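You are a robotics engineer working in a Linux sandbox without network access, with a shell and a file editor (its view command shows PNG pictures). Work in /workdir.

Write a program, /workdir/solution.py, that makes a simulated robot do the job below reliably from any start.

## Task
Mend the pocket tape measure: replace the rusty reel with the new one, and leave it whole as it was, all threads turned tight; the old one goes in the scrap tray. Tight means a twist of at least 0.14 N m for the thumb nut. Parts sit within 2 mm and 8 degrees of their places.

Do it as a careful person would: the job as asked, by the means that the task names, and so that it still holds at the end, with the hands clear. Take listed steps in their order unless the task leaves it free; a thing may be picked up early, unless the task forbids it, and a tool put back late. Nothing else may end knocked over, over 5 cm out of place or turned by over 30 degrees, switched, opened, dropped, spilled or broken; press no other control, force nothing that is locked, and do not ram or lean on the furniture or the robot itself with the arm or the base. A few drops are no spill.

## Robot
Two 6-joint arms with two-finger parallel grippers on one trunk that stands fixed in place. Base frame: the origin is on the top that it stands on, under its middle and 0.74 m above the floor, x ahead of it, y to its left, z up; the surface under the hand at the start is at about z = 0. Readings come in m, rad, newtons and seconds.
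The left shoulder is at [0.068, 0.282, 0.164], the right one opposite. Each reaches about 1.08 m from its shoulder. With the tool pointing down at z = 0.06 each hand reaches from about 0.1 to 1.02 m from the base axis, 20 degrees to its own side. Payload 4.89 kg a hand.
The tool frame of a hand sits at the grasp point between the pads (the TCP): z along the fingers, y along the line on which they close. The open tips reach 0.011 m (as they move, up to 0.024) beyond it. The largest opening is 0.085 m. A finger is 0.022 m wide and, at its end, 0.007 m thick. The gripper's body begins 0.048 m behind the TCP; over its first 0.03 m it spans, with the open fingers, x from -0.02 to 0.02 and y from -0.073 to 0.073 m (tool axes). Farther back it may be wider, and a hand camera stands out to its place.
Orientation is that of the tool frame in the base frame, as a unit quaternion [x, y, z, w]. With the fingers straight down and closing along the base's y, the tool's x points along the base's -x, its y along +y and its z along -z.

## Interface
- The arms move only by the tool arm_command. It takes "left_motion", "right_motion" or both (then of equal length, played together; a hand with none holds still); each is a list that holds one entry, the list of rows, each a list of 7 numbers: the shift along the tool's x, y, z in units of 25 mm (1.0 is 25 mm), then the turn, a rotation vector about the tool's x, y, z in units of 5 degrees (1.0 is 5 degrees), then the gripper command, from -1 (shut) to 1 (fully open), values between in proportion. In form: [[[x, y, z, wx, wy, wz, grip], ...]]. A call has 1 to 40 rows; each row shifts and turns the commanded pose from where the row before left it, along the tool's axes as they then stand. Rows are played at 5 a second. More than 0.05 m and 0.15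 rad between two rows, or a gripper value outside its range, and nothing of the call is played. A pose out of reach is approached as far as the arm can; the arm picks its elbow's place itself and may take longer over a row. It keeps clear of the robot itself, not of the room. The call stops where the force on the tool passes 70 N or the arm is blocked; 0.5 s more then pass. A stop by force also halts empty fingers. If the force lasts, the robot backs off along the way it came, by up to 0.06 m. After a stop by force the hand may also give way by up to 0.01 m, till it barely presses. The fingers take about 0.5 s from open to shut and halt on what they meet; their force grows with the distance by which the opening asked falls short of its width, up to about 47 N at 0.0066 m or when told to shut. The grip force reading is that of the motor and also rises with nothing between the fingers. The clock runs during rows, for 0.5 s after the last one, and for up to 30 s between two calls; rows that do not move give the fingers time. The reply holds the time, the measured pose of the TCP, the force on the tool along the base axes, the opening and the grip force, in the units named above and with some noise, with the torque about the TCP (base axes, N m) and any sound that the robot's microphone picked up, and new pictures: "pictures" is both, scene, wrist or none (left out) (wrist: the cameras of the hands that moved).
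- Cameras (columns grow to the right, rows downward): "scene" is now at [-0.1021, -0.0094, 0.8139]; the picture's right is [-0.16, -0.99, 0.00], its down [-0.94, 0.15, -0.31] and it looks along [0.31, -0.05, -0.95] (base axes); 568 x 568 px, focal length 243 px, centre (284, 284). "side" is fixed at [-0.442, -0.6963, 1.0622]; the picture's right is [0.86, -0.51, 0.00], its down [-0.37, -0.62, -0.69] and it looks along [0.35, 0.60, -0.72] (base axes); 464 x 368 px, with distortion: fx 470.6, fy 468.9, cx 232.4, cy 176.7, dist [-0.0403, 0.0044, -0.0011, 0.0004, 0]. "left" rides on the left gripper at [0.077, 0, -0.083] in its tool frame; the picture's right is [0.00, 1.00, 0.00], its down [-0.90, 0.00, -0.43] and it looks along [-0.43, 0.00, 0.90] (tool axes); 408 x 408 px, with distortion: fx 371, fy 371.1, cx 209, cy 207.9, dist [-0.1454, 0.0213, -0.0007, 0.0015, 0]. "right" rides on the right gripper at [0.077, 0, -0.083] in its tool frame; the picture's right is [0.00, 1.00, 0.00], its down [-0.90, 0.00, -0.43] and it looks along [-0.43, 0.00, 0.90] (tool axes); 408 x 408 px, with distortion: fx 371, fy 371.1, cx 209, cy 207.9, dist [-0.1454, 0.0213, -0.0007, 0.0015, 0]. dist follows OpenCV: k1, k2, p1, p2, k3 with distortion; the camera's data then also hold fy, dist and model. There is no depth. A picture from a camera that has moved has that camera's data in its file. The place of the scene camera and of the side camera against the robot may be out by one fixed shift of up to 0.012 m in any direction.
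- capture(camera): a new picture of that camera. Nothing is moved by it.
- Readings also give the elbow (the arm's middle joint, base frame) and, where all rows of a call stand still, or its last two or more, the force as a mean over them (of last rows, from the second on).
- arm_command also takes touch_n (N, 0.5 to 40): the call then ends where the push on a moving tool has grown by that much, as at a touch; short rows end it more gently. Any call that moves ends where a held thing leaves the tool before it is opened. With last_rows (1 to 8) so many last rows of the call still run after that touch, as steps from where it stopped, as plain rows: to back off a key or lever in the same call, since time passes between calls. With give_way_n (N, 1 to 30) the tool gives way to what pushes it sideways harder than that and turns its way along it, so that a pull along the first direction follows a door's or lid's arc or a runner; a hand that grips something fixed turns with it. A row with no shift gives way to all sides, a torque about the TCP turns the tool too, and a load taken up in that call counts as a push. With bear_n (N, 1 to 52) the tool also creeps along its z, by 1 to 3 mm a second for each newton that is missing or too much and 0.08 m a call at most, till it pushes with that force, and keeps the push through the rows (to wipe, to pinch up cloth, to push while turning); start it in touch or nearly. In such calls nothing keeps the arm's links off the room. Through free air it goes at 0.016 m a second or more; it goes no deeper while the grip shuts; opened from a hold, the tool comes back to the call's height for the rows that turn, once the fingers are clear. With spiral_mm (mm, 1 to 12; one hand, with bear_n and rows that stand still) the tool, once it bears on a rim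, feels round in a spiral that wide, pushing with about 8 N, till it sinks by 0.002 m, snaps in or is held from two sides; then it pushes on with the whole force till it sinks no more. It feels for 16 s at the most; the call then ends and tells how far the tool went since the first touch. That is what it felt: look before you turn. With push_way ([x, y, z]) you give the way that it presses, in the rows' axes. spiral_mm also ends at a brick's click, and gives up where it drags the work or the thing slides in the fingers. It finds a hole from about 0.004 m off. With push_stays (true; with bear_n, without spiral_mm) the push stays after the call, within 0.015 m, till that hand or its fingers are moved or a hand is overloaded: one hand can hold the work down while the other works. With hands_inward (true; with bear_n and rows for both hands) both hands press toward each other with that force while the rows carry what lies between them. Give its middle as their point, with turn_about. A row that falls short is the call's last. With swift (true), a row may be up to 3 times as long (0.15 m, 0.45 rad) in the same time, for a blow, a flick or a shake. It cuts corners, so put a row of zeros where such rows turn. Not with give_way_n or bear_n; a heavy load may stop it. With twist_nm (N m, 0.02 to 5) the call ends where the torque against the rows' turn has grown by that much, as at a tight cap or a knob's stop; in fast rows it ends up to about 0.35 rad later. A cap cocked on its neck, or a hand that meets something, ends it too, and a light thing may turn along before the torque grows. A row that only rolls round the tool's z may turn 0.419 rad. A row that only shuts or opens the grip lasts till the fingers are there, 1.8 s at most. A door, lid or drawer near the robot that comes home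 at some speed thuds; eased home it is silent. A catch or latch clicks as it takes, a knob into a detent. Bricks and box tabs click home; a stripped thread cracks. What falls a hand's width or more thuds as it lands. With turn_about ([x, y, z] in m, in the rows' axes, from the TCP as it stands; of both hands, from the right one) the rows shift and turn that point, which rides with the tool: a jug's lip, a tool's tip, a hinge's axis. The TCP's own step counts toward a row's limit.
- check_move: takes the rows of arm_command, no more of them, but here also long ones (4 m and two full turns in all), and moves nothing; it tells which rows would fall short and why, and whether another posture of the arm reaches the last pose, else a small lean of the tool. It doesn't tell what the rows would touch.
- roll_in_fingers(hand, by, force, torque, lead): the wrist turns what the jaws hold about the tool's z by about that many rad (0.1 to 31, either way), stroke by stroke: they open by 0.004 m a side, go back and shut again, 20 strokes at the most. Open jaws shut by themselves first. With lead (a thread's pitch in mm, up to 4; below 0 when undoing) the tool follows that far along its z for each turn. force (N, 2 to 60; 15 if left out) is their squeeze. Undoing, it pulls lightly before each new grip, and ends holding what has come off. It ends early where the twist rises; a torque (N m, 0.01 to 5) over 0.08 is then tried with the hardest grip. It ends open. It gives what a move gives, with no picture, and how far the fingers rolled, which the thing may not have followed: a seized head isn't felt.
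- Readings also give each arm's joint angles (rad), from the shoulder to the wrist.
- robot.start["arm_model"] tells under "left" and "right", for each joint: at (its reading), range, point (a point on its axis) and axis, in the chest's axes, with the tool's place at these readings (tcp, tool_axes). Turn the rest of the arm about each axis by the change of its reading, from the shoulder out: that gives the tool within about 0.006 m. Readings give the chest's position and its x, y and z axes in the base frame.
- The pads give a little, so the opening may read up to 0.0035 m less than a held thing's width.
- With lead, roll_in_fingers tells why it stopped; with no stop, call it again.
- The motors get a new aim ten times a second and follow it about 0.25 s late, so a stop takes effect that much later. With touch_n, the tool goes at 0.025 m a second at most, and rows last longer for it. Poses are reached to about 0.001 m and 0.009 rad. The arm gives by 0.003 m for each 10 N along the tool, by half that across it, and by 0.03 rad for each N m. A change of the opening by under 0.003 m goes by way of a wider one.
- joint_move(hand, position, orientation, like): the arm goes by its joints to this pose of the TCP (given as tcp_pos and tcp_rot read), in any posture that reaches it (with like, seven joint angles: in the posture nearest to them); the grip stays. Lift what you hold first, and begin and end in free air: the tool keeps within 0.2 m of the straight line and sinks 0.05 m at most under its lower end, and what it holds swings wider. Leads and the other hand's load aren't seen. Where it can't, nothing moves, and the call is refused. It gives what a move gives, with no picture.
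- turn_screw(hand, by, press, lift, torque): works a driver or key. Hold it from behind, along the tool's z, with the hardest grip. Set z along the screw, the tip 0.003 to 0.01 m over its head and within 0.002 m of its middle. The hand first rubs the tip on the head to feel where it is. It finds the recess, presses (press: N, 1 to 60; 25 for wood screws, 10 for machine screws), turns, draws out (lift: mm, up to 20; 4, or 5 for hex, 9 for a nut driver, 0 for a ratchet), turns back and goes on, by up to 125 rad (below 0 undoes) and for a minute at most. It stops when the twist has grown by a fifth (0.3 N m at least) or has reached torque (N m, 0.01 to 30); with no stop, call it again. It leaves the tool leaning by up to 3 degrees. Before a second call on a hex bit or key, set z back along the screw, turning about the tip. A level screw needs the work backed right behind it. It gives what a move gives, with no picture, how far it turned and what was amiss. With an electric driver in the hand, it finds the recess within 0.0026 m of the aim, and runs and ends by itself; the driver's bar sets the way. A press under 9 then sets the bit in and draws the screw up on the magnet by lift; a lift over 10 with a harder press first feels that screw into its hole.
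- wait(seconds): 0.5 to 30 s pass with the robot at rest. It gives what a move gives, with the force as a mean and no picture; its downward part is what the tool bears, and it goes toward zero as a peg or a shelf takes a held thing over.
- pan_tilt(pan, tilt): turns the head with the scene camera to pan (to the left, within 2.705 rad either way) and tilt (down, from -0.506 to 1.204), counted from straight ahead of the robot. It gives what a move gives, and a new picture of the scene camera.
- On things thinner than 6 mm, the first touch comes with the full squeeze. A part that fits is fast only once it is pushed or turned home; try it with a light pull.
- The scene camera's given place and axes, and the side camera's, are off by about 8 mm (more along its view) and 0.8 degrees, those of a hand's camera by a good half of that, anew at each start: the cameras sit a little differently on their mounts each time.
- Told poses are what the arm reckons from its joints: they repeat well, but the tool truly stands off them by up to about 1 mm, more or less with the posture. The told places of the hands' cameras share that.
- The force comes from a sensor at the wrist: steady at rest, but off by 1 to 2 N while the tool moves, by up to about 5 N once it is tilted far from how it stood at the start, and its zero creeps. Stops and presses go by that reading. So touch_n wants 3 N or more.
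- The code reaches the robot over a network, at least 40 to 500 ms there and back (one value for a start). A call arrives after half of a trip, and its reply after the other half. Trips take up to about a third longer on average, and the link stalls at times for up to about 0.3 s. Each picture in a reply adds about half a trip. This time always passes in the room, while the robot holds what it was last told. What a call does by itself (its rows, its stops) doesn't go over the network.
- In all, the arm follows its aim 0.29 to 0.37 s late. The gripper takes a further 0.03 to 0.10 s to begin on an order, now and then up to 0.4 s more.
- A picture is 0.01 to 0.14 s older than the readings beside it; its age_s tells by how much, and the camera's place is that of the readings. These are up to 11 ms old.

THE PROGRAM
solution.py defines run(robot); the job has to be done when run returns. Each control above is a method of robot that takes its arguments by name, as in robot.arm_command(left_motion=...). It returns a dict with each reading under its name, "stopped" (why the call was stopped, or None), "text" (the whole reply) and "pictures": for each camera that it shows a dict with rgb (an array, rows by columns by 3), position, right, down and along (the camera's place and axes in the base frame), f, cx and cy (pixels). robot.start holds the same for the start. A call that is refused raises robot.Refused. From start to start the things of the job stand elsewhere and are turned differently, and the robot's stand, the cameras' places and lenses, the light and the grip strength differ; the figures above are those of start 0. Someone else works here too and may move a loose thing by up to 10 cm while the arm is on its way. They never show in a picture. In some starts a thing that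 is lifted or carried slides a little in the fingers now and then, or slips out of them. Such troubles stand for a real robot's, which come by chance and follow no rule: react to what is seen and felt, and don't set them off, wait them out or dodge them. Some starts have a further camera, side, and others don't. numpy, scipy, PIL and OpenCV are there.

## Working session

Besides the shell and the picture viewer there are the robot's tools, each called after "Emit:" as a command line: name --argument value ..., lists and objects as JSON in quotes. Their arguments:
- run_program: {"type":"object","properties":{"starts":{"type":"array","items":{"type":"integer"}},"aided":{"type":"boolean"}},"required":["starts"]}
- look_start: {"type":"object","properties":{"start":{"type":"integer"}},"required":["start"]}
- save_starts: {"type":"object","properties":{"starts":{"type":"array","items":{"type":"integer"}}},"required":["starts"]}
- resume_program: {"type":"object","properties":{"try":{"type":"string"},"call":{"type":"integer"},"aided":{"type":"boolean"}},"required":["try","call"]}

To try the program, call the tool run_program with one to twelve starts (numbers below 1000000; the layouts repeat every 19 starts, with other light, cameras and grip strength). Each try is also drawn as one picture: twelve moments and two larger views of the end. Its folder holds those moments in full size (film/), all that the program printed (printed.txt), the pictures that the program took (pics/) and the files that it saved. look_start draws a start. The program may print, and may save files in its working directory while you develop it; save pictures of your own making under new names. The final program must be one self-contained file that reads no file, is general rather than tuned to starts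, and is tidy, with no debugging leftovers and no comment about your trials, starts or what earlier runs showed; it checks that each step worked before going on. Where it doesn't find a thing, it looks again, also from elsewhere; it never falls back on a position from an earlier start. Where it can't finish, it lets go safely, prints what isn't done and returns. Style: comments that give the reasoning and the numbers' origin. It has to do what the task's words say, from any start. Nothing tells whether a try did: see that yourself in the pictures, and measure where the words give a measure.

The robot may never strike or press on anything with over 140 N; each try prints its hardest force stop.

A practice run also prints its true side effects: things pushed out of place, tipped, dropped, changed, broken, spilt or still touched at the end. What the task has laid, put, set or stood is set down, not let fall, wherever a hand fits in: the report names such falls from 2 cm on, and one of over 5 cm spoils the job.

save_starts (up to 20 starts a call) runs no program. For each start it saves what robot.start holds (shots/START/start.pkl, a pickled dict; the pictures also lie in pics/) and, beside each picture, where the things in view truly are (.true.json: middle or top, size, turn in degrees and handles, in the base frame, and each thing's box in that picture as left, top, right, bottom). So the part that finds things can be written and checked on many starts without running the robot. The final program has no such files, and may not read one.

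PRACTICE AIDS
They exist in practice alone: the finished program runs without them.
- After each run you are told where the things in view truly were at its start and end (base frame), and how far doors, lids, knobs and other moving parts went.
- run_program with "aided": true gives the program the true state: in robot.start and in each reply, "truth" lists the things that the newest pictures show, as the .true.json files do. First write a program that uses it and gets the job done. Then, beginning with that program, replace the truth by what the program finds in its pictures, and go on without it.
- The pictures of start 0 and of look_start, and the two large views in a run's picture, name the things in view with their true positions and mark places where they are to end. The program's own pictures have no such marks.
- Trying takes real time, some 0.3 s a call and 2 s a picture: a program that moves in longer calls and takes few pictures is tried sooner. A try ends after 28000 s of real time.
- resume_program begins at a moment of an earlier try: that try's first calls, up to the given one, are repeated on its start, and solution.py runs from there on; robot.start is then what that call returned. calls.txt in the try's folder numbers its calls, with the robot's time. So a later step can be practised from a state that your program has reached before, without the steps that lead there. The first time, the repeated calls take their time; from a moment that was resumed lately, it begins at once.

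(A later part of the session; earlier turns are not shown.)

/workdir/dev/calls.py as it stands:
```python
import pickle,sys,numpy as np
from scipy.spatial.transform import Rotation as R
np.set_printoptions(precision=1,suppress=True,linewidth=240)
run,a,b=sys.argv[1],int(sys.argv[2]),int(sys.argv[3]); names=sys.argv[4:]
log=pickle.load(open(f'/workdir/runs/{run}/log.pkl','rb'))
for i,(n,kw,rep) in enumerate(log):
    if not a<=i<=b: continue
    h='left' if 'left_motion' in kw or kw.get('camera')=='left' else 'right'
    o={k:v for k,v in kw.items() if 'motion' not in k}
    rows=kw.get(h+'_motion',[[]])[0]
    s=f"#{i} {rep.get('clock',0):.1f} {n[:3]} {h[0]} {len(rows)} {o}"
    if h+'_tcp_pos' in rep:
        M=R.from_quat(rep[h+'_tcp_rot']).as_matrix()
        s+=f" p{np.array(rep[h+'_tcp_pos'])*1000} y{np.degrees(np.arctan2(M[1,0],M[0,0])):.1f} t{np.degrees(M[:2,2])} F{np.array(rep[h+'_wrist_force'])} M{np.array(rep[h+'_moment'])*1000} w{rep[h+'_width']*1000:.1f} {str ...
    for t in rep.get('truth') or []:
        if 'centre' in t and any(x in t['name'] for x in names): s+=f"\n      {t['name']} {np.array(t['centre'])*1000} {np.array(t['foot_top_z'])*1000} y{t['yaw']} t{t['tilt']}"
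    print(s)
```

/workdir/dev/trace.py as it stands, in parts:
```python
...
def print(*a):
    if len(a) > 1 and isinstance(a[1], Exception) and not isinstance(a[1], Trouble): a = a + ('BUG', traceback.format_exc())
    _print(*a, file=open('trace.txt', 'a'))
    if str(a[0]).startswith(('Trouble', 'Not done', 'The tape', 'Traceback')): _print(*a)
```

```bash
cd /workdir; grep -l BUG runs/033_*/trace.txt; for s in 95 84; do echo "== $s"; cut -c1-190 runs/033_start$s/trace.txt; done
```

```text
== 95
[23 #11] leaflet (294.9 -14.0 0.0 y-100.5) ['', '', '']
[44 #23] calib right 0.038 [-1.1  0.4 -7.1 -4.7 -2.  -7.2] 0.96
[47 #25] see tape measure CLOSED_CASE (111.9 12.7 0.0 y-124.3) 0.98 
[55 #29] take tape measure w19.1  (-0.2 1.0 -53.9 y-120.2) 0.98 
[69 #33] let go tape measure (111.8 13.7 0.1 y-124.4) F [0.9 0.3 0.9] case 0.98 
[72 #35] use left
Trouble: no free spot for the tape measure
[108 #50] calib left 0.034 [ 0.9 -3.7 -0.2 -2.7 -0.9 -2.7] 0.93
[111 #52] see tape measure CLOSED_CASE (111.5 13.0 0.0 y-124.8) 0.96 
[119 #56] take tape measure w19.1  (-0.4 0.0 -53.7 y-150.4) 0.90 
[128 #59] held True (-0.2 -0.4 -53.7 y-150.3) 0.88 fit 
[136 #62] let go tape measure (-99.6 139.7 -0.3 y-120.0) F [-0.9  0.   0.6] case 0.88 
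[161 #76] calib left 0.096 [ 1.3 -3.5 -0.2 -2.3 -3.9 -0.8] 0.98
[164 #78] see tape measure CLOSED_CASE (-99.7 140.1 0.0 y-120.0) 1.00 
[175 #83] nut top 60.2
   strokes 0+314:?
[195 #94] see tape measure CLOSED_CASE (-99.3 139.8 0.0 y-166.0) 0.99 
[195 #94] stance left toward -120 bank -50 room 16
[214 #103] see tape measure CLOSED_CASE (-100.2 139.8 0.0 y-76.4) 0.99 
[214 #103] stance left toward -120 bank -50 room 15
[252 #115] pinned [ 0.9 -0.4 -2.1] [ 1.2 -2.8 28.3] turner [-1.9  0.2 -0.5]
[268 #123] wrench True 0/24 1/24 -2/18 -1/18 2/24 1/24 0/18 -1/18 [-1.7 -0.9  0.3] [-0.1 -1.8 28. ]
[297 #133] see tape measure CLOSED_CASE (-100.2 139.1 0.0 y-76.7) 0.97 
   strokes 309+5:? 313+1:? 314+0:? 313+1:? 314+0:? 311+3:? 314+0:? 314+0:?
[460 #209] take thumb nut w19.6  (-0.9 0.2 -28.2 y65.5) 0.65 
[469 #214] held True (-0.1 -0.2 -28.2 y65.5) 0.35 fit 
[477 #217] let go thumb nut (138.7 94.2 -0.4 y-54.4) F [-0.2  0.1  0.9] case 0.38 
[483 #221] see tape measure CLOSED_CASE (-98.0 136.1 0.0 y-64.9) 0.98 
[494 #225] take cover w57.3  (-0.1 -0.0 -23.7 y50.0) 0.99 
[512 #229] held True (-0.1 0.0 -23.7 y50.2) 0.49 fit 
[520 #232] let go cover (305.0 319.8 1.3 y-69.9) F [-0.5  0.1  0.1] case 0.98 
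[528 #236] see tape measure RUSTY_IN_CASE (-98.2 135.7 0.0 y-65.3) 0.87 
[533 #238] tray (-4.3 -214.7 0.0 y0.0) 
[539 #240] see tape measure RUSTY_IN_CASE (-98.2 135.8 0.0 y-65.1) 0.89 
[548 #244] take rusty reel w44.9  (0.3 -0.0 -33.9 y52.0) 0.85 
[558 #247] held True (0.3 -0.0 -33.9 y51.6) 0.96 fit 
[566 #250] let go rusty reel (-3.9 -215.2 4.4 y-98.4) F [-0.3 -0.2  0.9] case 0.89 
[570 #254] see rusty reel RUSTY_REEL (-3.8 -215.4 4.0 y-88.6) 1.00 
[578 #256] see tape measure EMPTY_CASE (-97.8 136.2 0.0 y-66.3) 0.84 
[582 #258] see new reel NEW_REEL (33.0 196.4 4.0 y63.6) 0.80 
[582 #258] use right
[626 #273] calib right 0.073 [-2.   1.5 -6.1 -0.4  4.7 -5.5] 0.83
[630 #275] see new reel NEW_REEL (33.7 196.9 4.0 y64.5) 0.78 
[640 #279] take new reel w44.9  (0.3 0.8 -34.1 y49.3) 0.59 
[655 #282] held True (0.6 0.2 -34.1 y47.2) 0.72 fit 
[662 #285] let go new reel (95.3 -84.7 -0.2 y137.2) F [ 0.4 -0.3  0.4] case 0.84 
[667 #289] see new reel NEW_REEL (95.6 -84.5 0.0 y137.4) 0.74 
[667 #289] use left
[689 #294] see new reel NEW_REEL (94.7 -85.1 0.0 y136.0) 0.66 
[699 #298] take new reel w44.9  (0.7 0.3 -35.0 y50.4) 0.62 
[708 #301] held False (0.7 0.3 -35.0 y50.4) 0.76 fit 
Trouble: the new reel slid in the fingers
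[708 #301] make safe [-75.6 181.4  75.3] [ 0.6  0.1 -1. ] w44.9 None
[716 #303] held True (0.8 -0.1 -35.0 y49.8) 0.84 fit 
[724 #306] let go new reel (95.5 -85.1 -0.2 y139.8) F [-0.8  0.2  0.8] case 0.84 
[732 #310] see tape measure EMPTY_CASE (-98.0 136.6 0.0 y-65.7) 0.74 
[737 #312] see new reel NEW_REEL (95.1 -85.6 0.0 y140.2) 0.79 
[746 #316] take new reel w45.3  (1.2 0.1 -33.7 y65.0) 0.55 
[754 #319] held True (1.8 -0.3 -33.7 y65.1) 0.85 fit 
[765 #322] seated after 2 calls, gap -0.2
[765 #322] let go new reel (-98.1 135.7 2.8 y-66.1) F [-1.1  0.2 -0.1] case 0.76 
[770 #326] see tape measure NEW_IN_CASE (-97.8 135.8 0.0 y-65.9) 0.82 
[776 #328] see cover COVER (304.8 319.2 0.0 y-70.1) 0.99 
[784 #332] take cover w57.3  (0.2 0.0 -23.4 y50.1) 1.00 
[804 #336] held True (0.1 0.3 -23.4 y50.2) 1.00 fit 
[822 #340] seated after 3 calls, gap -0.2
[822 #340] let go cover (-97.6 136.6 10.8 y-65.6) F [-1.2  0.1  3.4] case 0.91 
[828 #345] see tape measure CLOSED_CASE (-98.0 136.8 0.0 y-65.6) 0.98 
[833 #347] see thumb nut NUT (139.1 93.3 0.0 y0.0) 0.65 
[840 #351] take thumb nut w20.0  (-0.4 -0.1 -28.7 y105.3) 0.54 
[847 #354] held True (-0.1 -0.1 -28.7 y105.2) 0.57 fit 
[853 #357] seated after 2 calls, gap 0.3
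[853 #357] let go thumb nut (-98.1 136.6 31.3 y-14.8) F [-0.1 -0.1  0.9] case 0.92 
[857 #361] see tape measure CLOSED_CASE (-96.7 137.9 0.0 y-65.5) 0.99 
   strokes 313+1:? 313+1:? 314+0:? 314+0:? 314+0:? 314+0:? 266+48:?
[1006 #429] nut top 60.0
[1006 #429] make safe [-94.7 135.9  75.5] [-0.1  0.6 -0.5] w0.0 None
[1009 #432] see tape measure CLOSED_CASE (-95.0 135.9 0.0 y-119.6) 1.00 
[1009 #432] stance left toward -120 bank -50 room 13
[1030 #440] see tape measure CLOSED_CASE (-94.9 135.4 0.0 y-77.8) 1.00 
[1030 #440] stance left toward -120 bank -50 room 12
[1074 #452] pinned [-1.   0.2 -2. ] [ 0.7 -2.2 28.9] turner [-1.3  0.6  0.4]
[1160 #514] wrench True 2/26 2/26 w3 w2 w3 0/20 10/20 7/20 -3/19 10/19 14/18 14/18 18/18 16/18 14/18 16/18 2/24 3/24 w2 w2 w2 7/18 22/18 21/18 21/18 23/18 w14 20/18 24/18 w14 29/18 w16 26/18
[1192 #524] see tape measure CLOSED_CASE (-91.3 132.8 0.0 y-86.3) 0.95 
[1192 #524] rel ?
[1199 #528] take tape measure w19.6  (0.0 -0.2 -53.1 y-120.2) 1.00 
[1211 #532] let go tape measure (111.7 12.6 0.3 y-124.0) F [-0.1  0.6  0.1] case 1.00 
[1216 #536] see tape measure CLOSED_CASE (112.0 12.6 0.0 y-124.7) 0.98 
[1216 #536] rel ?
The tape measure is mended.
== 84
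[18 #11] leaflet (424.5 -48.0 0.0 y-90.0) ['', '', '']
[39 #23] calib right 0.096 [ 1.  -0.3 -3.  -1.8  2.8 -4.3] 0.97
[42 #25] see tape measure CLOSED_CASE (251.3 77.3 0.0 y-91.1) 1.00 
[49 #30] nut top 60.6
   strokes 266+48:? 313+1:? 314+0:? 314+0:? 314+0:? 314+0:? 313+1:? 315+0:?
[185 #106] take thumb nut w18.5  (0.2 -1.0 -29.0 y-56.5) 0.82 
[190 #111] held True (0.4 -0.8 -29.0 y-56.5) 0.98 fit 
[196 #114] let go thumb nut (215.3 170.0 -0.5 y-41.3) F [ 0.4 -0.3  0.4] case 0.36 
[201 #118] see tape measure CLOSED_CASE (256.1 76.9 0.0 y-38.1) 1.00 
[209 #122] take cover w57.3  (0.6 -0.7 -24.9 y9.3) 0.98 
[214 #125] held True (1.1 -0.8 -24.9 y8.6) 0.90 fit 
[220 #128] let go cover (245.6 244.9 0.5 y-36.6) F [-0.5 -0.4  0.9] case 1.00 
[224 #132] see tape measure RUSTY_IN_CASE (256.5 75.9 0.0 y-39.3) 0.78 
[227 #134] tray (130.2 10.9 0.0 y0.0) 
[230 #136] see tape measure RUSTY_IN_CASE (256.4 75.8 0.0 y-39.6) 0.81 
[237 #140] take rusty reel w45.2  (0.8 -0.4 -33.5 y35.0) 0.94 
[242 #143] held True (0.4 0.2 -33.5 y35.4) 0.93 fit 
[248 #146] let go rusty reel (131.3 11.0 4.1 y-99.5) F [0.5 0.  0.1] case 0.81 
[251 #150] see rusty reel RUSTY_REEL (131.6 11.0 4.0 y109.2) 1.00 
[253 #152] see tape measure EMPTY_CASE (256.1 76.2 0.0 y-38.9) 0.93 
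[256 #154] see new reel NEW_REEL (92.1 270.1 4.0 y-101.2) 0.81 
Trouble: the fingers did not get down to the new reel
[261 #156] make safe [ 92.3 270.5  46.8] [ 0.1 -0.1  0. ] w62.5 None
[264 #159] see tape measure EMPTY_CASE (256.2 76.2 0.0 y-38.8) 0.92 
[267 #161] see new reel NEW_REEL (92.1 270.1 4.0 y-101.1) 0.77 
Trouble: the fingers did not get down to the new reel
[272 #163] make safe [ 91.9 269.6  50.2] [0.  0.4 0. ] w62.5 None
[276 #166] see tape measure EMPTY_CASE (256.1 76.7 0.0 y-38.1) 0.93 
[278 #168] see new reel NEW_REEL (92.0 270.8 4.0 y-102.2) 0.83 
[287 #172] take new reel w45.5 lean15 (-4.1 0.4 -35.1 y5.6) 0.68 
[294 #175] held True (-4.4 -0.1 -35.1 y5.4) 0.70 fit 
[300 #178] let go new reel (215.2 -114.6 0.1 y-84.5) F [ 0.8 -0.8 -0.8] case 0.93 
[304 #182] see new reel NEW_REEL (215.0 -114.0 0.0 y-84.7) 0.77 
[311 #186] take new reel w44.7  (1.1 0.0 -33.9 y19.9) 0.66 
[316 #189] held False (1.1 0.0 -33.9 y19.9) 0.72 fit 
Trouble: the new reel slid in the fingers
[316 #189] make safe [229.7 119.7  73.7] [ 0.2 -0.7 -0.5] w44.7 None
[320 #192] held True (1.1 -0.4 -33.9 y19.4) 0.57 fit 
[327 #195] let go new reel (214.8 -115.4 0.2 y-40.8) F [ 0.  -0.8  0.3] case 0.93 
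[331 #199] see tape measure EMPTY_CASE (256.6 76.3 0.0 y-38.5) 0.60 
[334 #201] see new reel NEW_REEL (214.3 -114.5 0.0 y-40.0) 0.85 
[340 #205] take new reel w44.7  (0.6 -0.4 -34.8 y19.3) 0.77 
[345 #208] held True (0.3 -0.7 -34.8 y18.6) 0.73 fit 
[355 #211] seated after 2 calls, gap -0.1
[355 #211] let go new reel (257.1 76.7 2.9 y-38.5) F [ 0.2 -0.3  0.4] case 0.71 
[359 #215] see tape measure NEW_IN_CASE (256.9 77.0 0.0 y-38.4) 0.89 
[361 #217] see cover COVER (245.2 245.4 0.0 y-35.1) 0.99 
[369 #221] take cover w57.3  (0.0 -0.9 -24.3 y9.4) 0.98 
[373 #224] held True (-0.0 -0.7 -24.3 y9.5) 0.94 fit 
[382 #227] seated after 2 calls, gap -0.1
[382 #227] let go cover (256.5 77.2 10.9 y-38.1) F [ 0.5 -0.2  1. ] case 0.95 
[385 #231] see tape measure CLOSED_CASE (256.7 77.1 0.0 y-38.4) 1.00 
[388 #233] see thumb nut NUT (215.2 169.5 0.0 y0.0) 0.88 
[394 #237] take thumb nut w19.5  (0.5 -0.6 -28.1 y60.3) 0.82 
[398 #240] held True (0.0 -0.7 -28.1 y60.2) 0.72 fit 
[403 #243] seated after 2 calls, gap 0.3
[403 #243] let go thumb nut (256.2 77.4 31.3 y0.1) F [-0.1 -0.3  0.8] case 0.98 
[406 #247] see tape measure CLOSED_CASE (256.1 78.5 0.0 y-38.1) 1.00 
   strokes 314+0:? 314+0:? 314+0:? 314+0:? 314+0:? 314+0:? 271+43:? 3+311:?
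[548 #323] nut top 60.4
[548 #323] make safe [258.6  80.9  75. ] [ 0.3 -0.6 -0.5] w0.0 None
[550 #326] see tape measure CLOSED_CASE (258.5 80.3 0.0 y-36.4) 0.72 
[550 #326] stance right toward 172 bank -50 room 26
[563 #334] see tape measure CLOSED_CASE (258.7 79.2 0.0 y-145.3) 0.70 
[563 #334] stance right toward 172 bank -50 room 26
[601 #346] pinned [-1.2 -0.8 -3.2] [-1.2  0.3 31.5] turner [ 1.8 -0.9 -0.1]
[636 #380] wrench True 1/24 0/24 w1 w1 w0 2/20 9/20 7/20 0/19 4/19 9/18 12/18 13/18 17/18 16/18 16/18 1/26 0/26 w0 w0 w0 4/18 17/18 19/18 20/18 19/18 21/18 w10 21/18 w10 32/19 w23 42/19 w33 
[663 #390] see tape measure CLOSED_CASE (260.5 74.3 0.0 y-151.1) 0.99 
[663 #390] rel ?
[673 #398] see tape measure CLOSED_CASE (260.2 74.1 0.0 y-98.9) 0.98 
[673 #398] rel ?
The tape measure is mended.
```

```bash
cd /workdir; for s in 89 87; do echo "== $s"; cut -c1-190 runs/033_start$s/trace.txt; done
```

```text
== 89
[22 #11] leaflet (361.1 93.7 0.0 y-105.0) ['', '', '']
[42 #23] calib right 0.043 [-3.5 -5.1  2.5 -4.7 -3.5 10.1] 0.98
[45 #25] see tape measure CLOSED_CASE (6.0 107.9 0.0 y-38.1) 0.97 
[45 #25] use left
[88 #40] calib left 0.096 [-4.  -1.6 -1.4  2.8 -4.  -1.8] 0.98
[91 #42] see tape measure CLOSED_CASE (5.8 107.6 0.0 y-37.6) 0.94 
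[98 #46] take tape measure w19.2  (0.2 0.0 -53.5 y-60.8) 0.99 
[116 #49] held True (-0.1 0.3 -53.5 y-61.5) 0.97 fit 
[123 #52] let go tape measure (199.8 -189.6 0.3 y-46.3) F [-0.1 -0.3  0.4] case 0.97 
[128 #56] see tape measure CLOSED_CASE (199.9 -190.0 0.0 y-46.2) 0.94 
[137 #60] nut top 60.6
   strokes 10+124:?
[155 #72] see tape measure CLOSED_CASE (199.8 -190.9 0.0 y78.2) 1.00 
[155 #72] stance left toward 165 bank 50 room 10
[172 #80] see tape measure CLOSED_CASE (198.4 -192.0 0.0 y-147.1) 0.98 
[172 #80] stance left toward 165 bank 50 room 9
Trouble: no clear way for the right hand
[197 #90] see tape measure CLOSED_CASE (198.4 -192.7 0.0 y-147.7) 0.96 
   strokes 0+134:?
[214 #101] see tape measure CLOSED_CASE (198.4 -193.0 0.0 y-13.1) 0.99 
[214 #101] stance right toward 113 bank -50 room 15
[214 #101] use right
[232 #104] make safe [ 279.  -179.5  357.7] [ 0.1 -0.7  0.1] w0.0 None
[257 #117] calib right 0.096 [-2.9 -4.8  1.8 -4.9 -5.8  5.9] 0.97
[260 #119] see tape measure CLOSED_CASE (197.8 -192.3 0.0 y-12.3) 0.99 
[260 #119] stance right toward 113 bank -50 room 16
[276 #127] see tape measure CLOSED_CASE (197.6 -191.8 0.0 y155.6) 0.99 
[276 #127] stance right toward 113 bank -50 room 16
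[317 #139] pinned [-1.3  0.2 -2.9] [-1.3  2.4 27.2] turner [ 0.2 -0.7  0.4]
[333 #147] wrench True 0/24 0/24 -3/18 -3/18 1/24 1/24 -4/18 -3/18 [ 1.7 -2.9  0.1] [-2.4  2.7 24.1]
[363 #158] see tape measure CLOSED_CASE (198.0 -193.3 0.0 y156.1) 0.93 
   strokes 314+0:? 314+0:? 313+1:? 314+0:? 314+0:? 313+1:? 313+1:? 314+0:?
[523 #234] take thumb nut w18.4  (0.5 0.5 -28.5 y160.3) 0.86 
[530 #239] held True (1.1 0.7 -28.5 y160.3) 0.62 fit 
[537 #242] let go thumb nut (276.3 -250.0 -0.4 y145.3) F [-0.2  0.2  0.7] case 0.00 
[542 #246] see tape measure CLOSED_CASE (196.7 -186.7 0.0 y164.1) 0.93 
[556 #250] take cover w57.2  (-0.4 -0.3 -25.5 y50.7) 0.98 
[563 #253] held True (-0.4 -0.3 -25.5 y50.7) 0.95 fit 
[570 #256] let go cover (365.2 -249.2 0.2 y170.6) F [-0.2  0.   0.4] case 0.93 
[575 #260] see tape measure RUSTY_IN_CASE (196.5 -186.1 0.0 y164.4) 0.70 
[579 #262] tray (44.3 -141.7 0.0 y0.0) 
[582 #264] see tape measure RUSTY_IN_CASE (196.3 -186.2 0.0 y164.4) 0.66 
[590 #268] take rusty reel w44.8  (0.1 -0.2 -33.9 y49.4) 0.94 
[595 #271] held True (0.1 -0.3 -33.9 y49.4) 1.00 fit 
[602 #274] let go rusty reel (44.4 -141.6 4.2 y169.5) F [-0.6  0.1  1. ] case 0.66 
[607 #278] see rusty reel RUSTY_REEL (44.6 -142.2 4.0 y41.5) 1.00 
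[609 #280] see tape measure EMPTY_CASE (196.2 -186.4 0.0 y163.5) 0.73 
[614 #282] see new reel NEW_REEL (166.6 170.0 0.0 y84.7) 0.85 
[629 #286] take new reel w44.3  (1.3 0.7 -34.5 y47.9) 0.77 
[641 #289] held True (1.2 -0.1 -34.5 y47.2) 0.65 fit 
[652 #292] seated after 2 calls, gap -0.2
[652 #292] let go new reel (196.3 -187.0 2.8 y164.2) F [0.  0.4 0.9] case 0.84 
[656 #296] see tape measure NEW_IN_CASE (196.2 -186.9 0.0 y164.9) 0.74 
[660 #298] see cover COVER (364.8 -249.7 0.0 y171.0) 0.99 
[668 #302] take cover w57.2  (-0.1 -0.2 -25.0 y49.7) 0.99 
[673 #305] held True (-0.6 -0.7 -25.0 y49.6) 0.99 fit 
[691 #309] seated after 3 calls, gap -0.2
[691 #309] let go cover (196.2 -186.0 10.8 y163.4) F [0.3 1.3 3.4] case 0.90 
[697 #314] see tape measure CLOSED_CASE (195.4 -185.8 0.0 y163.7) 0.99 
[700 #316] see thumb nut NUT (274.5 -249.9 0.0 y0.0) 0.53 
[707 #320] take thumb nut w18.4  (0.6 -0.2 -28.9 y-120.0) 0.93 
[712 #323] held True (0.2 -0.4 -28.9 y-120.0) 0.91 fit 
[718 #326] seated after 2 calls, gap 0.3
[718 #326] let go thumb nut (195.5 -185.2 31.3 y0.0) F [-0.4  0.   0.4] case 0.92 
[722 #330] see tape measure CLOSED_CASE (194.9 -185.9 0.0 y162.7) 0.80 
   strokes 315+0:? 313+1:? 314+0:? 314+0:? 314+0:? 314+0:? 269+45:?
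[869 #397] nut top 59.9
[869 #397] make safe [ 195.8 -180.4   75.2] [-0.2  0.4 -0.3] w0.0 None
[872 #400] see tape measure CLOSED_CASE (196.0 -180.7 0.0 y113.1) 0.98 
[872 #400] stance right toward 113 bank -50 room 19
[894 #409] see tape measure CLOSED_CASE (196.3 -180.0 0.0 y156.2) 0.98 
[894 #409] stance right toward 113 bank -50 room 18
[936 #421] pinned [-0.6  0.6 -3. ] [-1.4  3.3 26.4] turner [ 1.4 -1.8  1.4]
[1146 #578] wrench True -1/26 -1/26 w-1 w0 w0 0/20 9/20 11/20 11/20 10/20 13/20 10/20 5/19 0/19 13/18 14/18 -1/26 1/26 w0 w-1 w-1 3/18 17/18 18/18 16/18 20/18 w8 21/18 w10 21/18 w9 22/18 w11
[1177 #589] see tape measure CLOSED_CASE (192.0 -184.0 0.0 y140.7) 0.96 
[1177 #589] rel ?
[1177 #589] use left
[1194 #592] make safe [279.4 179.9 359.4] [-0.9  0.3 -0.3] w0.0 None
[1199 #595] see tape measure CLOSED_CASE (192.6 -184.6 0.0 y140.0) 1.00 
[1199 #595] rel ?
[1206 #599] take tape measure w19.7  (0.1 0.9 -53.3 y-15.2) 0.99 
[1225 #604] let go tape measure (6.0 107.9 -0.1 y-38.1) F [-1.  -0.2 -0.3] case 0.99 
[1230 #608] see tape measure CLOSED_CASE (5.5 107.5 0.0 y-37.8) 1.00 
[1230 #608] rel ?
The tape measure is mended.
== 87
[18 #11] leaflet (426.2 -77.0 0.0 y-82.5) ['', '', '']
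[40 #23] calib right 0.096 [-2.9  0.2 -4.2 -1.5  7.5 -2.1] 1.00
[42 #25] see tape measure CLOSED_CASE (245.1 129.4 0.0 y-136.3) 1.00 
[47 #29] take tape measure w18.8  (0.1 0.6 -53.4 y66.3) 1.00 
[52 #32] held True (0.4 0.6 -53.4 y66.4) 0.97 fit 
[58 #35] let go tape measure (199.9 124.8 0.1 y-128.5) F [-0.6 -0.4  0.4] case 0.97 
[62 #39] see tape measure CLOSED_CASE (200.2 124.9 0.0 y-128.5) 1.00 
[69 #43] nut top 60.5
   strokes 0+314:?
[86 #55] see tape measure CLOSED_CASE (200.8 125.2 0.0 y-174.2) 0.99 
[86 #55] stance right toward 52 bank 50 room 34
[98 #64] see tape measure CLOSED_CASE (200.5 124.1 0.0 y95.1) 0.99 
[98 #64] stance right toward 45 bank 50 room 30
[126 #75] pinned [ 1.6  1.5 -3.6] [-2.4 -0.3 29.1] turner [ 1.4 -0.3  0.5]
[139 #83] wrench True -2/26 -1/26 -1/18 -4/18 -2/26 0/26 1/18 -3/18 [ 0.2 -0.8 -0.1] [-0.2  0.8 27.3]
[158 #92] see tape measure CLOSED_CASE (199.5 123.4 0.0 y89.0) 0.99 
   strokes 314+0:? 313+1:? 314+0:? 311+3:? 314+0:? 313+1:? 314+0:? 314+0:?
[294 #168] take thumb nut w18.5  (0.5 -0.2 -28.4 y61.0) 0.82 
[299 #173] held True (0.5 -0.7 -28.4 y61.1) 0.95 fit 
[305 #176] let go thumb nut (245.8 213.7 -0.4 y91.0) F [ 0.7 -0.3  0.8] case 0.43 
[309 #180] see tape measure CLOSED_CASE (201.8 123.4 0.0 y97.5) 0.99 
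[320 #184] take cover w57.1  (0.2 -0.1 -25.2 y-130.1) 0.98 
[324 #187] held True (-0.3 -0.2 -25.2 y-130.4) 0.99 fit 
[330 #190] let go cover (200.1 5.8 0.0 y94.6) F [ 0.3 -0.2  0.7] case 0.99 
[334 #194] see tape measure RUSTY_IN_CASE (201.1 123.4 0.0 y96.0) 0.83 
[338 #196] tray (82.0 -192.0 0.0 y0.0) 
[341 #198] see tape measure RUSTY_IN_CASE (201.0 123.4 0.0 y99.2) 0.83 
[341 #198] use left
[377 #213] calib left 0.073 [-1.3  0.1 -7.1  5.  -4.  -5.3] 0.78
[380 #215] see tape measure RUSTY_IN_CASE (201.5 123.5 0.0 y97.1) 0.74 
[387 #219] take rusty reel w44.9  (-0.2 0.4 -34.4 y50.6) 0.98 
[394 #222] held True (-0.1 -0.0 -34.4 y51.1) 1.00 fit 
[400 #225] let go rusty reel (83.3 -192.8 3.8 y96.3) F [0.5 0.2 1.6] case 0.74 
[403 #229] see rusty reel RUSTY_REEL (83.6 -192.7 4.0 y108.2) 1.00 
[422 #241] calib left 0.099 [-0.6 -0.9 -6.4  0.8 -8.4 -8.9] 0.81
[425 #243] see tape measure EMPTY_CASE (201.9 123.7 0.0 y97.2) 0.92 
[429 #245] see new reel NEW_REEL (173.1 340.6 0.0 y49.2) 0.78 
[429 #245] use right
[451 #250] see new reel NEW_REEL (171.8 340.9 0.0 y50.3) 0.81 
[459 #254] take new reel w45.2 lean15 (-5.2 -0.6 -34.4 y81.5) 0.51 
[465 #257] held False (-5.2 -0.6 -34.4 y81.5) 0.63 fit 
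[471 #260] let go new reel (320.1 260.6 0.2 y-23.4) F [ 0.7 -0.6  0.3] case 0.92 
[475 #264] see new reel NEW_REEL (320.0 260.2 0.0 y-20.7) 0.78 
[482 #268] take new reel w45.2  (0.5 -0.8 -34.7 y65.1) 0.70 
[488 #271] held False (0.5 -0.8 -34.7 y65.1) 0.77 fit 
Trouble: the new reel slid in the fingers
[488 #271] make safe [158.2  97.8  75.3] [-0.1 -0.2 -0.6] w45.2 None
[491 #273] held False (0.5 -0.8 -34.7 y65.1) 0.73 fit 
[498 #276] let go new reel (185.2 275.6 0.1 y95.1) F [-0.3 -0.2  0.7] case 0.92 
[502 #280] see tape measure EMPTY_CASE (201.9 123.9 0.0 y96.4) 0.78 
[504 #282] see new reel NEW_REEL (183.7 275.0 0.0 y95.1) 0.84 
[511 #286] take new reel w45.2  (0.6 -0.2 -34.5 y64.7) 0.69 
[516 #289] held True (0.3 0.1 -34.5 y64.6) 0.73 fit 
[526 #292] seated after 2 calls, gap -0.3
[526 #292] let go new reel (201.9 124.6 2.7 y97.0) F [-0.3 -0.1  0.5] case 0.71 
[529 #296] see tape measure NEW_IN_CASE (201.7 124.1 0.0 y96.3) 0.95 
[533 #300] see cover COVER (148.3 -74.5 0.0 y94.7) 0.99 
[544 #304] take cover w57.1  (0.4 -0.1 -24.5 y-129.3) 0.97 
[550 #307] held True (0.4 -0.2 -24.5 y-129.1) 0.91 fit 
[558 #310] seated after 2 calls, gap 0.2
[558 #310] let go cover (201.0 123.6 11.2 y97.0) F [-0.6 -0.4  0.6] case 0.99 
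[562 #314] see tape measure CLOSED_CASE (201.1 123.5 0.0 y96.6) 0.99 
[564 #316] see thumb nut NUT (244.9 213.6 0.0 y0.0) 0.63 
[570 #320] take thumb nut w19.5  (-0.1 -0.1 -27.9 y135.0) 0.71 
[574 #323] held True (-0.2 -0.3 -27.9 y135.0) 0.56 fit 
[579 #326] seated after 2 calls, gap 0.6
[579 #326] let go thumb nut (200.6 123.6 31.6 y-0.0) F [-0.1  0.   0.6] case 0.96 
[582 #330] see tape measure CLOSED_CASE (201.2 124.4 0.0 y96.3) 0.98 
   strokes 313+1:? 314+0:? 314+0:? 313+1:? 314+0:? 314+0:? 290+24:? 2+312:?
[723 #406] nut top 60.6
[723 #406] make safe [201.  127.7  75. ] [-0.1 -0.3  0.3] w0.0 None
[726 #409] see tape measure CLOSED_CASE (200.6 128.0 0.0 y115.0) 0.99 
[726 #409] stance right toward 52 bank 50 room 33
[737 #417] see tape measure CLOSED_CASE (200.3 128.3 0.0 y98.3) 0.99 
[737 #417] stance right toward 52 bank 50 room 32
[766 #428] pinned [ 2.   1.3 -3.7] [-2.  -0.4 32.7] turner [ 1.3 -0.2  0.4]
[887 #542] wrench True -3/25 -2/25 w-1 w-1 w-1 -4/18 11/18 8/18 8/18 11/18 11/18 11/18 11/18 13/18 19/18 21/18 w10 0/26 -2/26 w-3 w-2 w-2 0/18 22/18 w9 18/18 w6 22/18 w9 26/18 w11 29/18 w12 
[906 #551] see tape measure CLOSED_CASE (195.8 129.4 0.0 y90.1) 0.99 
[906 #551] rel ?
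[911 #555] take tape measure w18.5  (-0.0 -0.4 -53.9 y-119.8) 1.00 
[923 #559] let go tape measure (245.1 129.0 -0.0 y-136.4) F [ 0.1 -0.2  0.2] case 1.00 
[927 #563] see tape measure CLOSED_CASE (243.8 128.7 0.0 y-137.0) 1.00 
[927 #563] rel ?
The tape measure is mended.
```

```bash
cd /workdir; for s in 89 95 87 76 114 85 86 88 90 91 92; do echo $s $(grep wrench runs/033_start$s/trace.txt | tail -1 | cut -c1-1200); done; python3 dev/calls.py 033_start84 154 156 | cut -c1-700;  python3 dev/calls.py 033_start84 163 163 | cut -c1-700
```

```text
89 [1146 #578] wrench True -1/26 -1/26 w-1 w0 w0 0/20 9/20 11/20 11/20 10/20 13/20 10/20 5/19 0/19 13/18 14/18 -1/26 1/26 w0 w-1 w-1 3/18 17/18 18/18 16/18 20/18 w8 21/18 w10 21/18 w9 22/18 w11 24/19 w10 23/19 w11 28/19 w13 -1/24 2/24 w2 w2 w2 9/19 25/19 w11 25/19 w12 29/19 w13 29/19 w11 29/19 w14 39/19 w18 31/19 w16 30/19 w14 28/19 w15 36/19 w18 0/25 -1/25 w0 w0 w0 4/20 33/20 w14 28/20 w12 26/20 w14 24/20 w15 18/20 12/20 9/20 -1/19 14/18 29/19 w13 0/24 -1/25 w-1 w-2 w-2 12/19 33/19 w16 38/19 w18 33/19 w15 33/19 w17 34/20 w16 31/20 w16 32/20 w17 26/20 w15 22/20 w15 17/20 0/25 -3/25 w-3 w-3 w-2 3/20 6/19 -8/19 20/18 w13 33/19 w17 25/19 w17 35/19 w16 35/19 w18 34/19 w17 32/20 w16 30/20 w17 1/26 -2/26 w-2 w-3 w-1 9/20 24/20 w18 19/20 w15 16/20 9/20 2/19 2/19 25/18 w19 32/19 w19 38/19 w14 38/19 w30 [-7.1 -3.1 -0.3] [ 5.1 4.1 21. ]
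95 [1160 #514] wrench True 2/26 2/26 w3 w2 w3 0/20 10/20 7/20 -3/19 10/19 14/18 14/18 18/18 16/18 14/18 16/18 2/24 3/24 w2 w2 w2 7/18 22/18 21/18 21/18 23/18 w14 20/18 24/18 w14 29/18 w16 26/18 w14 28/19 w15 29/19 w16 4/25 2/25 w1 w2 w2 9/19 28/19 w15 28/19 w17 28/19 w18 31/19 w18 35/19 w19 35/19 w20 38/19 w22 44/19 w14 44/19 w33 [ 5.5 -3.9 0. ] [-5.9 0.9 27.9]
87 [887 #542] wrench True -3/25 -2/25 w-1 w-1 w-1 -4/18 11/18 8/18 8/18 11/18 11/18 11/18 11/18 13/18 19/18 21/18 w10 0/26 -2/26 w-3 w-2 w-2 0/18 22/18 w9 18/18 w6 22/18 w9 26/18 w11 29/18 w12 22/19 w9 25/19 w12 23/19 w10 37/19 w14 28/19 w13 -2/26 -2/26 w-2 w-1 w-1 10/19 30/19 w15 27/19 w14 31/19 w13 31/19 w15 34/19 w16 35/19 w16 41/19 w20 31/19 w15 33/19 w19 34/19 w18 -2/25 -3/25 w-4 w-5 w-3 11/20 30/20 w26 29/20 w23 24/20 w24 15/20 5/20 -5/19 1/19 28/18 w22 35/19 w17 35/19 w18 -1/25 -2/25 w-2 w-2 w-3 8/19 32/19 w19 31/20 w18 31/20 w18 29/20 w19 23/20 w17 19/20 w17 8/20 -3/20 -11/19 18/18 w14 [-3. 2.7 0.1] [ 4.3 -1.6 27.2]
76 [1065 #485] wrench True -1/25 1/25 w0 w-1 w0 2/19 -3/19 10/18 10/18 14/18 14/18 17/18 17/18 18/18 16/18 19/18 0/24 -1/24 w1 w-1 w0 0/18 17/18 21/18 w10 19/18 23/18 w13 20/18 25/19 w14 27/19 w12 28/19 w16 30/19 w15 28/19 w15 -1/25 -1/25 w-1 w-1 w-2 5/19 27/19 w12 29/19 w13 30/19 w16 32/19 w16 35/19 w17 19/19 w22 48/19 w40 [1. 7.9 2.2] [-2.1 -6.7 28. ]
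114 [832 #454] wrench True -2/25 -2/25 w-1 w-2 w-1 3/20 -11/19 3/19 7/18 9/18 10/18 10/18 13/18 18/18 15/18 17/18 -3/26 -2/26 w-3 w-3 w-3 1/18 15/18 18/18 w8 16/18 22/18 w10 18/19 w10 24/19 w14 25/19 w13 24/19 w14 29/19 w15 26/19 w14 -2/24 -3/24 w-2 w-2 w-2 5/19 25/19 w12 33/19 w15 28/19 w15 28/19 w15 26/19 w15 48/19 w37 [0.1 6.9 1.8] [ 0.1 -4. 32.5]
85 [659 #404] wrench True 0/25 0/25 w0 w0 w1 -2/20 0/19 4/19 7/18 8/18 11/18 10/18 16/18 12/18 11/18 14/18 1/24 -1/24 w0 w0 w0 4/18 16/18 23/18 w9 20/18 18/18 22/18 w10 21/18 w11 19/19 20/19 30/19 w12 22/19 w12 1/25 1/25 w1 w1 w1 8/19 28/19 w13 28/19 w14 37/19 w14 30/19 w16 29/19 w15 28/19 w15 31/19 w16 36/19 w18 28/19 w19 34/19 w27 0/25 0/25 w0 w1 w1 10/20 30/20 w23 29/20 w25 22/20 w18 16/20 6/20 0/19 18/18 38/19 w29 44/19 w37 [-7.4 3.2 0.3] [ 5.7 -3.2 21.6]
86 [601 #360] wrench True 3/25 3/25 w2 w2 w1 1/20 9/20 13/20 12/20 14/20 9/20 0/19 3/19 18/18 16/18 20/18 0/26 2/26 w1 w0 w0 3/18 18/18 18/18 20/18 24/18 w12 22/18 w12 26/18 w12 25/18 w14 30/18 w16 27/19 w17 30/19 w19 0/24 1/24 w1 w0 w2 4/19 28/19 w16 31/19 w16 33/19 w18 33/19 w20 35/19 w20 40/19 w22 37/19 w25 48/19 w36 [-3.9 -7.2 1.3] [ 2.2 7.4 29.6]
88 [555 #337] wrench True -3/24 -3/24 w-4 w-4 w-3 -3/18 5/18 7/18 8/18 10/18 10/18 14/18 14/18 18/18 w7 13/18 18/18 w1 -3/24 -3/25 w-3 w-3 w-2 1/18 16/18 15/18 16/18 18/18 w7 20/19 w10 20/19 w9 32/19 w24 39/19 w33 [-1.4 -7.1 1.9] [ 0.5 6.8 28.9]
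90 [778 #468] wrench True -1/25 -1/25 w-1 w-2 w-2 -1/20 7/20 9/20 9/20 13/20 13/20 15/20 14/20 12/20 10/20 1/19 -2/25 -1/25 w-1 w-1 w-1 -1/19 -9/19 11/18 14/18 18/18 19/18 18/18 20/18 w9 18/18 22/18 w10 23/19 w13 -1/26 0/26 w0 w-2 w-1 5/19 21/19 w12 23/19 w12 27/19 w14 26/19 w18 29/19 w18 35/19 w18 30/19 w17 27/19 w19 33/19 w19 34/19 w20 -1/25 -1/25 w-1 w-2 w-1 10/19 31/19 w17 31/20 w19 37/20 w19 32/20 w18 25/20 w17 20/20 w15 13/20 5/20 -8/19 14/18 -2/26 -1/26 w-2 w-2 w-2 4/18 28/19 w14 31/19 w18 37/19 w22 33/19 w20 36/19 w20 33/20 w17 29/20 w21 30/20 w17 23/20 w19 14/20 [ 6.2 0.6 -1.3] [-5.8 -1.3 28.8]
91 [587 #373] wrench True 2/25 1/25 w1 w1 w1 0/20 7/20 10/20 12/20 11/20 13/20 17/20 19/20 19/20 20/20 20/20 -1/25 1/25 w2 w1 w2 5/20 15/20 13/20 8/20 -1/19 12/18 24/18 w13 23/19 w14 20/19 21/19 21/19 1/25 1/25 w1 w0 w1 8/19 22/19 w11 26/19 w14 24/19 w14 29/19 w16 28/19 w16 30/19 w17 27/19 w10 47/19 w36 [-3.5 -6.4 0.6] [ 1.2 7.2 29.2]
92 [864 #497] wrench True -1/25 0/25 w0 w0 w0 1/20 10/20 9/20 11/20 12/20 2/20 -3/19 4/19 10/18 11/18 13/18 0/26 -1/26 w0 w0 w-1 3/18 15/18 18/18 20/18 w9 20/18 w10 22/18 w11 20/18 w9 22/18 w11 23/18 w8 23/19 w10 28/19 w13 -1/24 1/25 w0 w1 w1 9/19 24/19 w11 27/19 w13 28/19 w13 28/19 w14 33/19 w14 32/19 w16 36/19 w15 33/19 w17 29/19 w15 28/19 w13 0/25 -1/25 w-1 w-1 w-1 10/19 31/19 w28 38/20 w31 [ 0.3 -6.8 -0.7] [ 1.7 10.2 22. ]
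#154 0.0 cap r 0 {'camera': 'right'}
#155 258.4 arm r 2 {} p[ 91.6 270.1  75.4] y-136.1 t[ 0.  -0.1] F[0.5 0.1 0. ] M[-10.  70.   0.] w62.5 None
#156 261.0 arm r 11 {'touch_n': 5} p[ 92.3 270.5  46.8] y-136.1 t[0. 0.] F[ 0.1 -0.1  0. ] M[20.  0.  0.] w62.5 None
#163 272.7 arm r 11 {'touch_n': 5} p[ 91.9 269.6  50.2] y174.0 t[ 0.1 -0. ] F[0.  0.4 0. ] M[-50. -10.   0.] w62.5 None
```

```bash
cd /workdir; python3 - <<'EOF'
import pickle
log=pickle.load(open('runs/033_start84/log.pkl','rb'))
for i in (156,163):
    print(log[i][2]['text'][:900]); print()
EOF
```

```text
clock: 261.0
left_tcp_pos: [-0.1139, 0.8354, 0.4996]
left_tcp_rot: [0.906, -0.423, 0.0, 0.003]
left_wrist_force: [-0.6, 0.8, -1.3]
left_moment: [-0.13, -0.09, 0.0]
left_width: 0.0853
left_grasp_force: 0.2
left_joint angles: [-2.267, -0.07, 0.0, 1.237, 1.166, 1.576, 0.0]
left_elbow: [0.0842, 0.4019, 0.5882]
right_tcp_pos: [0.0923, 0.2705, 0.0468]
right_tcp_rot: [-0.374, 0.928, 0.0, 0.0]
right_wrist_force: [0.1, -0.1, 0.0]
right_moment: [0.02, 0.0, 0.0]
right_width: 0.0625
right_grasp_force: 0.1
right_joint angles: [1.33, 0.635, 0.0, 1.524, 2.157, 1.571, 0.564]
right_elbow: [0.1131, -0.174, 0.5062]
right hand out of reach, approached as far as the arm can: row 9 (row 9: the arm would meet the robot's body; short by 0.004 m and 0.0 rad)
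right joints allow a turn about the tool's z of: [0.0, -1.745]
chest position: [-0.0, -0.0, 0.164]
chest axes: [[1.0, 0.0, 0.0], [0.0, 1.0, 0.0], [0.0, 0.0,

clock: 272.7
left_tcp_pos: [-0.1139, 0.8354, 0.4996]
left_tcp_rot: [0.906, -0.423, 0.0, 0.003]
left_wrist_force: [-0.3, 0.5, -0.3]
left_moment: [-0.1, -0.03, 0.01]
left_width: 0.0853
left_grasp_force: 0.0
left_joint angles: [-2.267, -0.07, 0.0, 1.237, 1.166, 1.576, 0.0]
left_elbow: [0.0842, 0.4019, 0.5882]
right_tcp_pos: [0.0919, 0.2696, 0.0502]
right_tcp_rot: [0.052, 0.999, 0.0, 0.001]
right_wrist_force: [0.0, 0.4, 0.0]
right_moment: [-0.05, -0.01, 0.0]
right_width: 0.0625
right_grasp_force: 0.0
right_joint angles: [1.33, 0.628, 0.0, 1.525, 2.154, 1.573, 1.435]
right_elbow: [0.1128, -0.1763, 0.5081]
right hand out of reach, approached as far as the arm can: row 8 (row 8: the arm would meet the robot's body; short by 0.004 m and 0.0 rad)
right joints allow a turn about the tool's z of: [0.524, -4.363]
chest position: [-0.0, -0.0, 0.164]
chest axes: [[1.0, 0.0, 0.0], [0.0, 1.0, 0.0], [0.0
```

```bash
cd /workdir; cat /tmp/v1.py; python3 - <<'EOF'
import pickle,numpy as np,cv2
rows=[]
for run,a,b in (('033_start84',186,189),('033_start87',268,271),('033_start95',298,301)):
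    log=pickle.load(open(f'runs/{run}/log.pkl','rb'))
    ims=[]
    for i in (a,b):
        assert log[i][0]=='capture',log[i][0]
        im=list(log[i][2]['pictures'].values())[0]['rgb']
        ims.append(cv2.resize(im[130:330,110:310],None,fx=2,fy=2,interpolation=cv2.INTER_CUBIC))
    g=[cv2.cvtColor(i,cv2.COLOR_RGB2GRAY) for i in ims]
    ims.append(np.stack([g[0],g[1],g[1]],-1))
    rows.append(np.hstack(ims))
cv2.imwrite('/tmp/m.png',np.vstack(rows)[...,::-1])
EOF
```

```text
exec(open('/workdir/dev/off.py').read())
run=sys.argv[1]; ids=list(map(int,sys.argv[2:]))
ims=[c[3]['rgb'][...,::-1].copy() for c in captures(run) if c[0] in ids]
n=3; ims+= [np.zeros_like(ims[0])]*((-len(ims))%n)
cv2.imwrite('/tmp/m.png',np.vstack([np.hstack(ims[i:i+n]) for i in range(0,len(ims),n)]))
```

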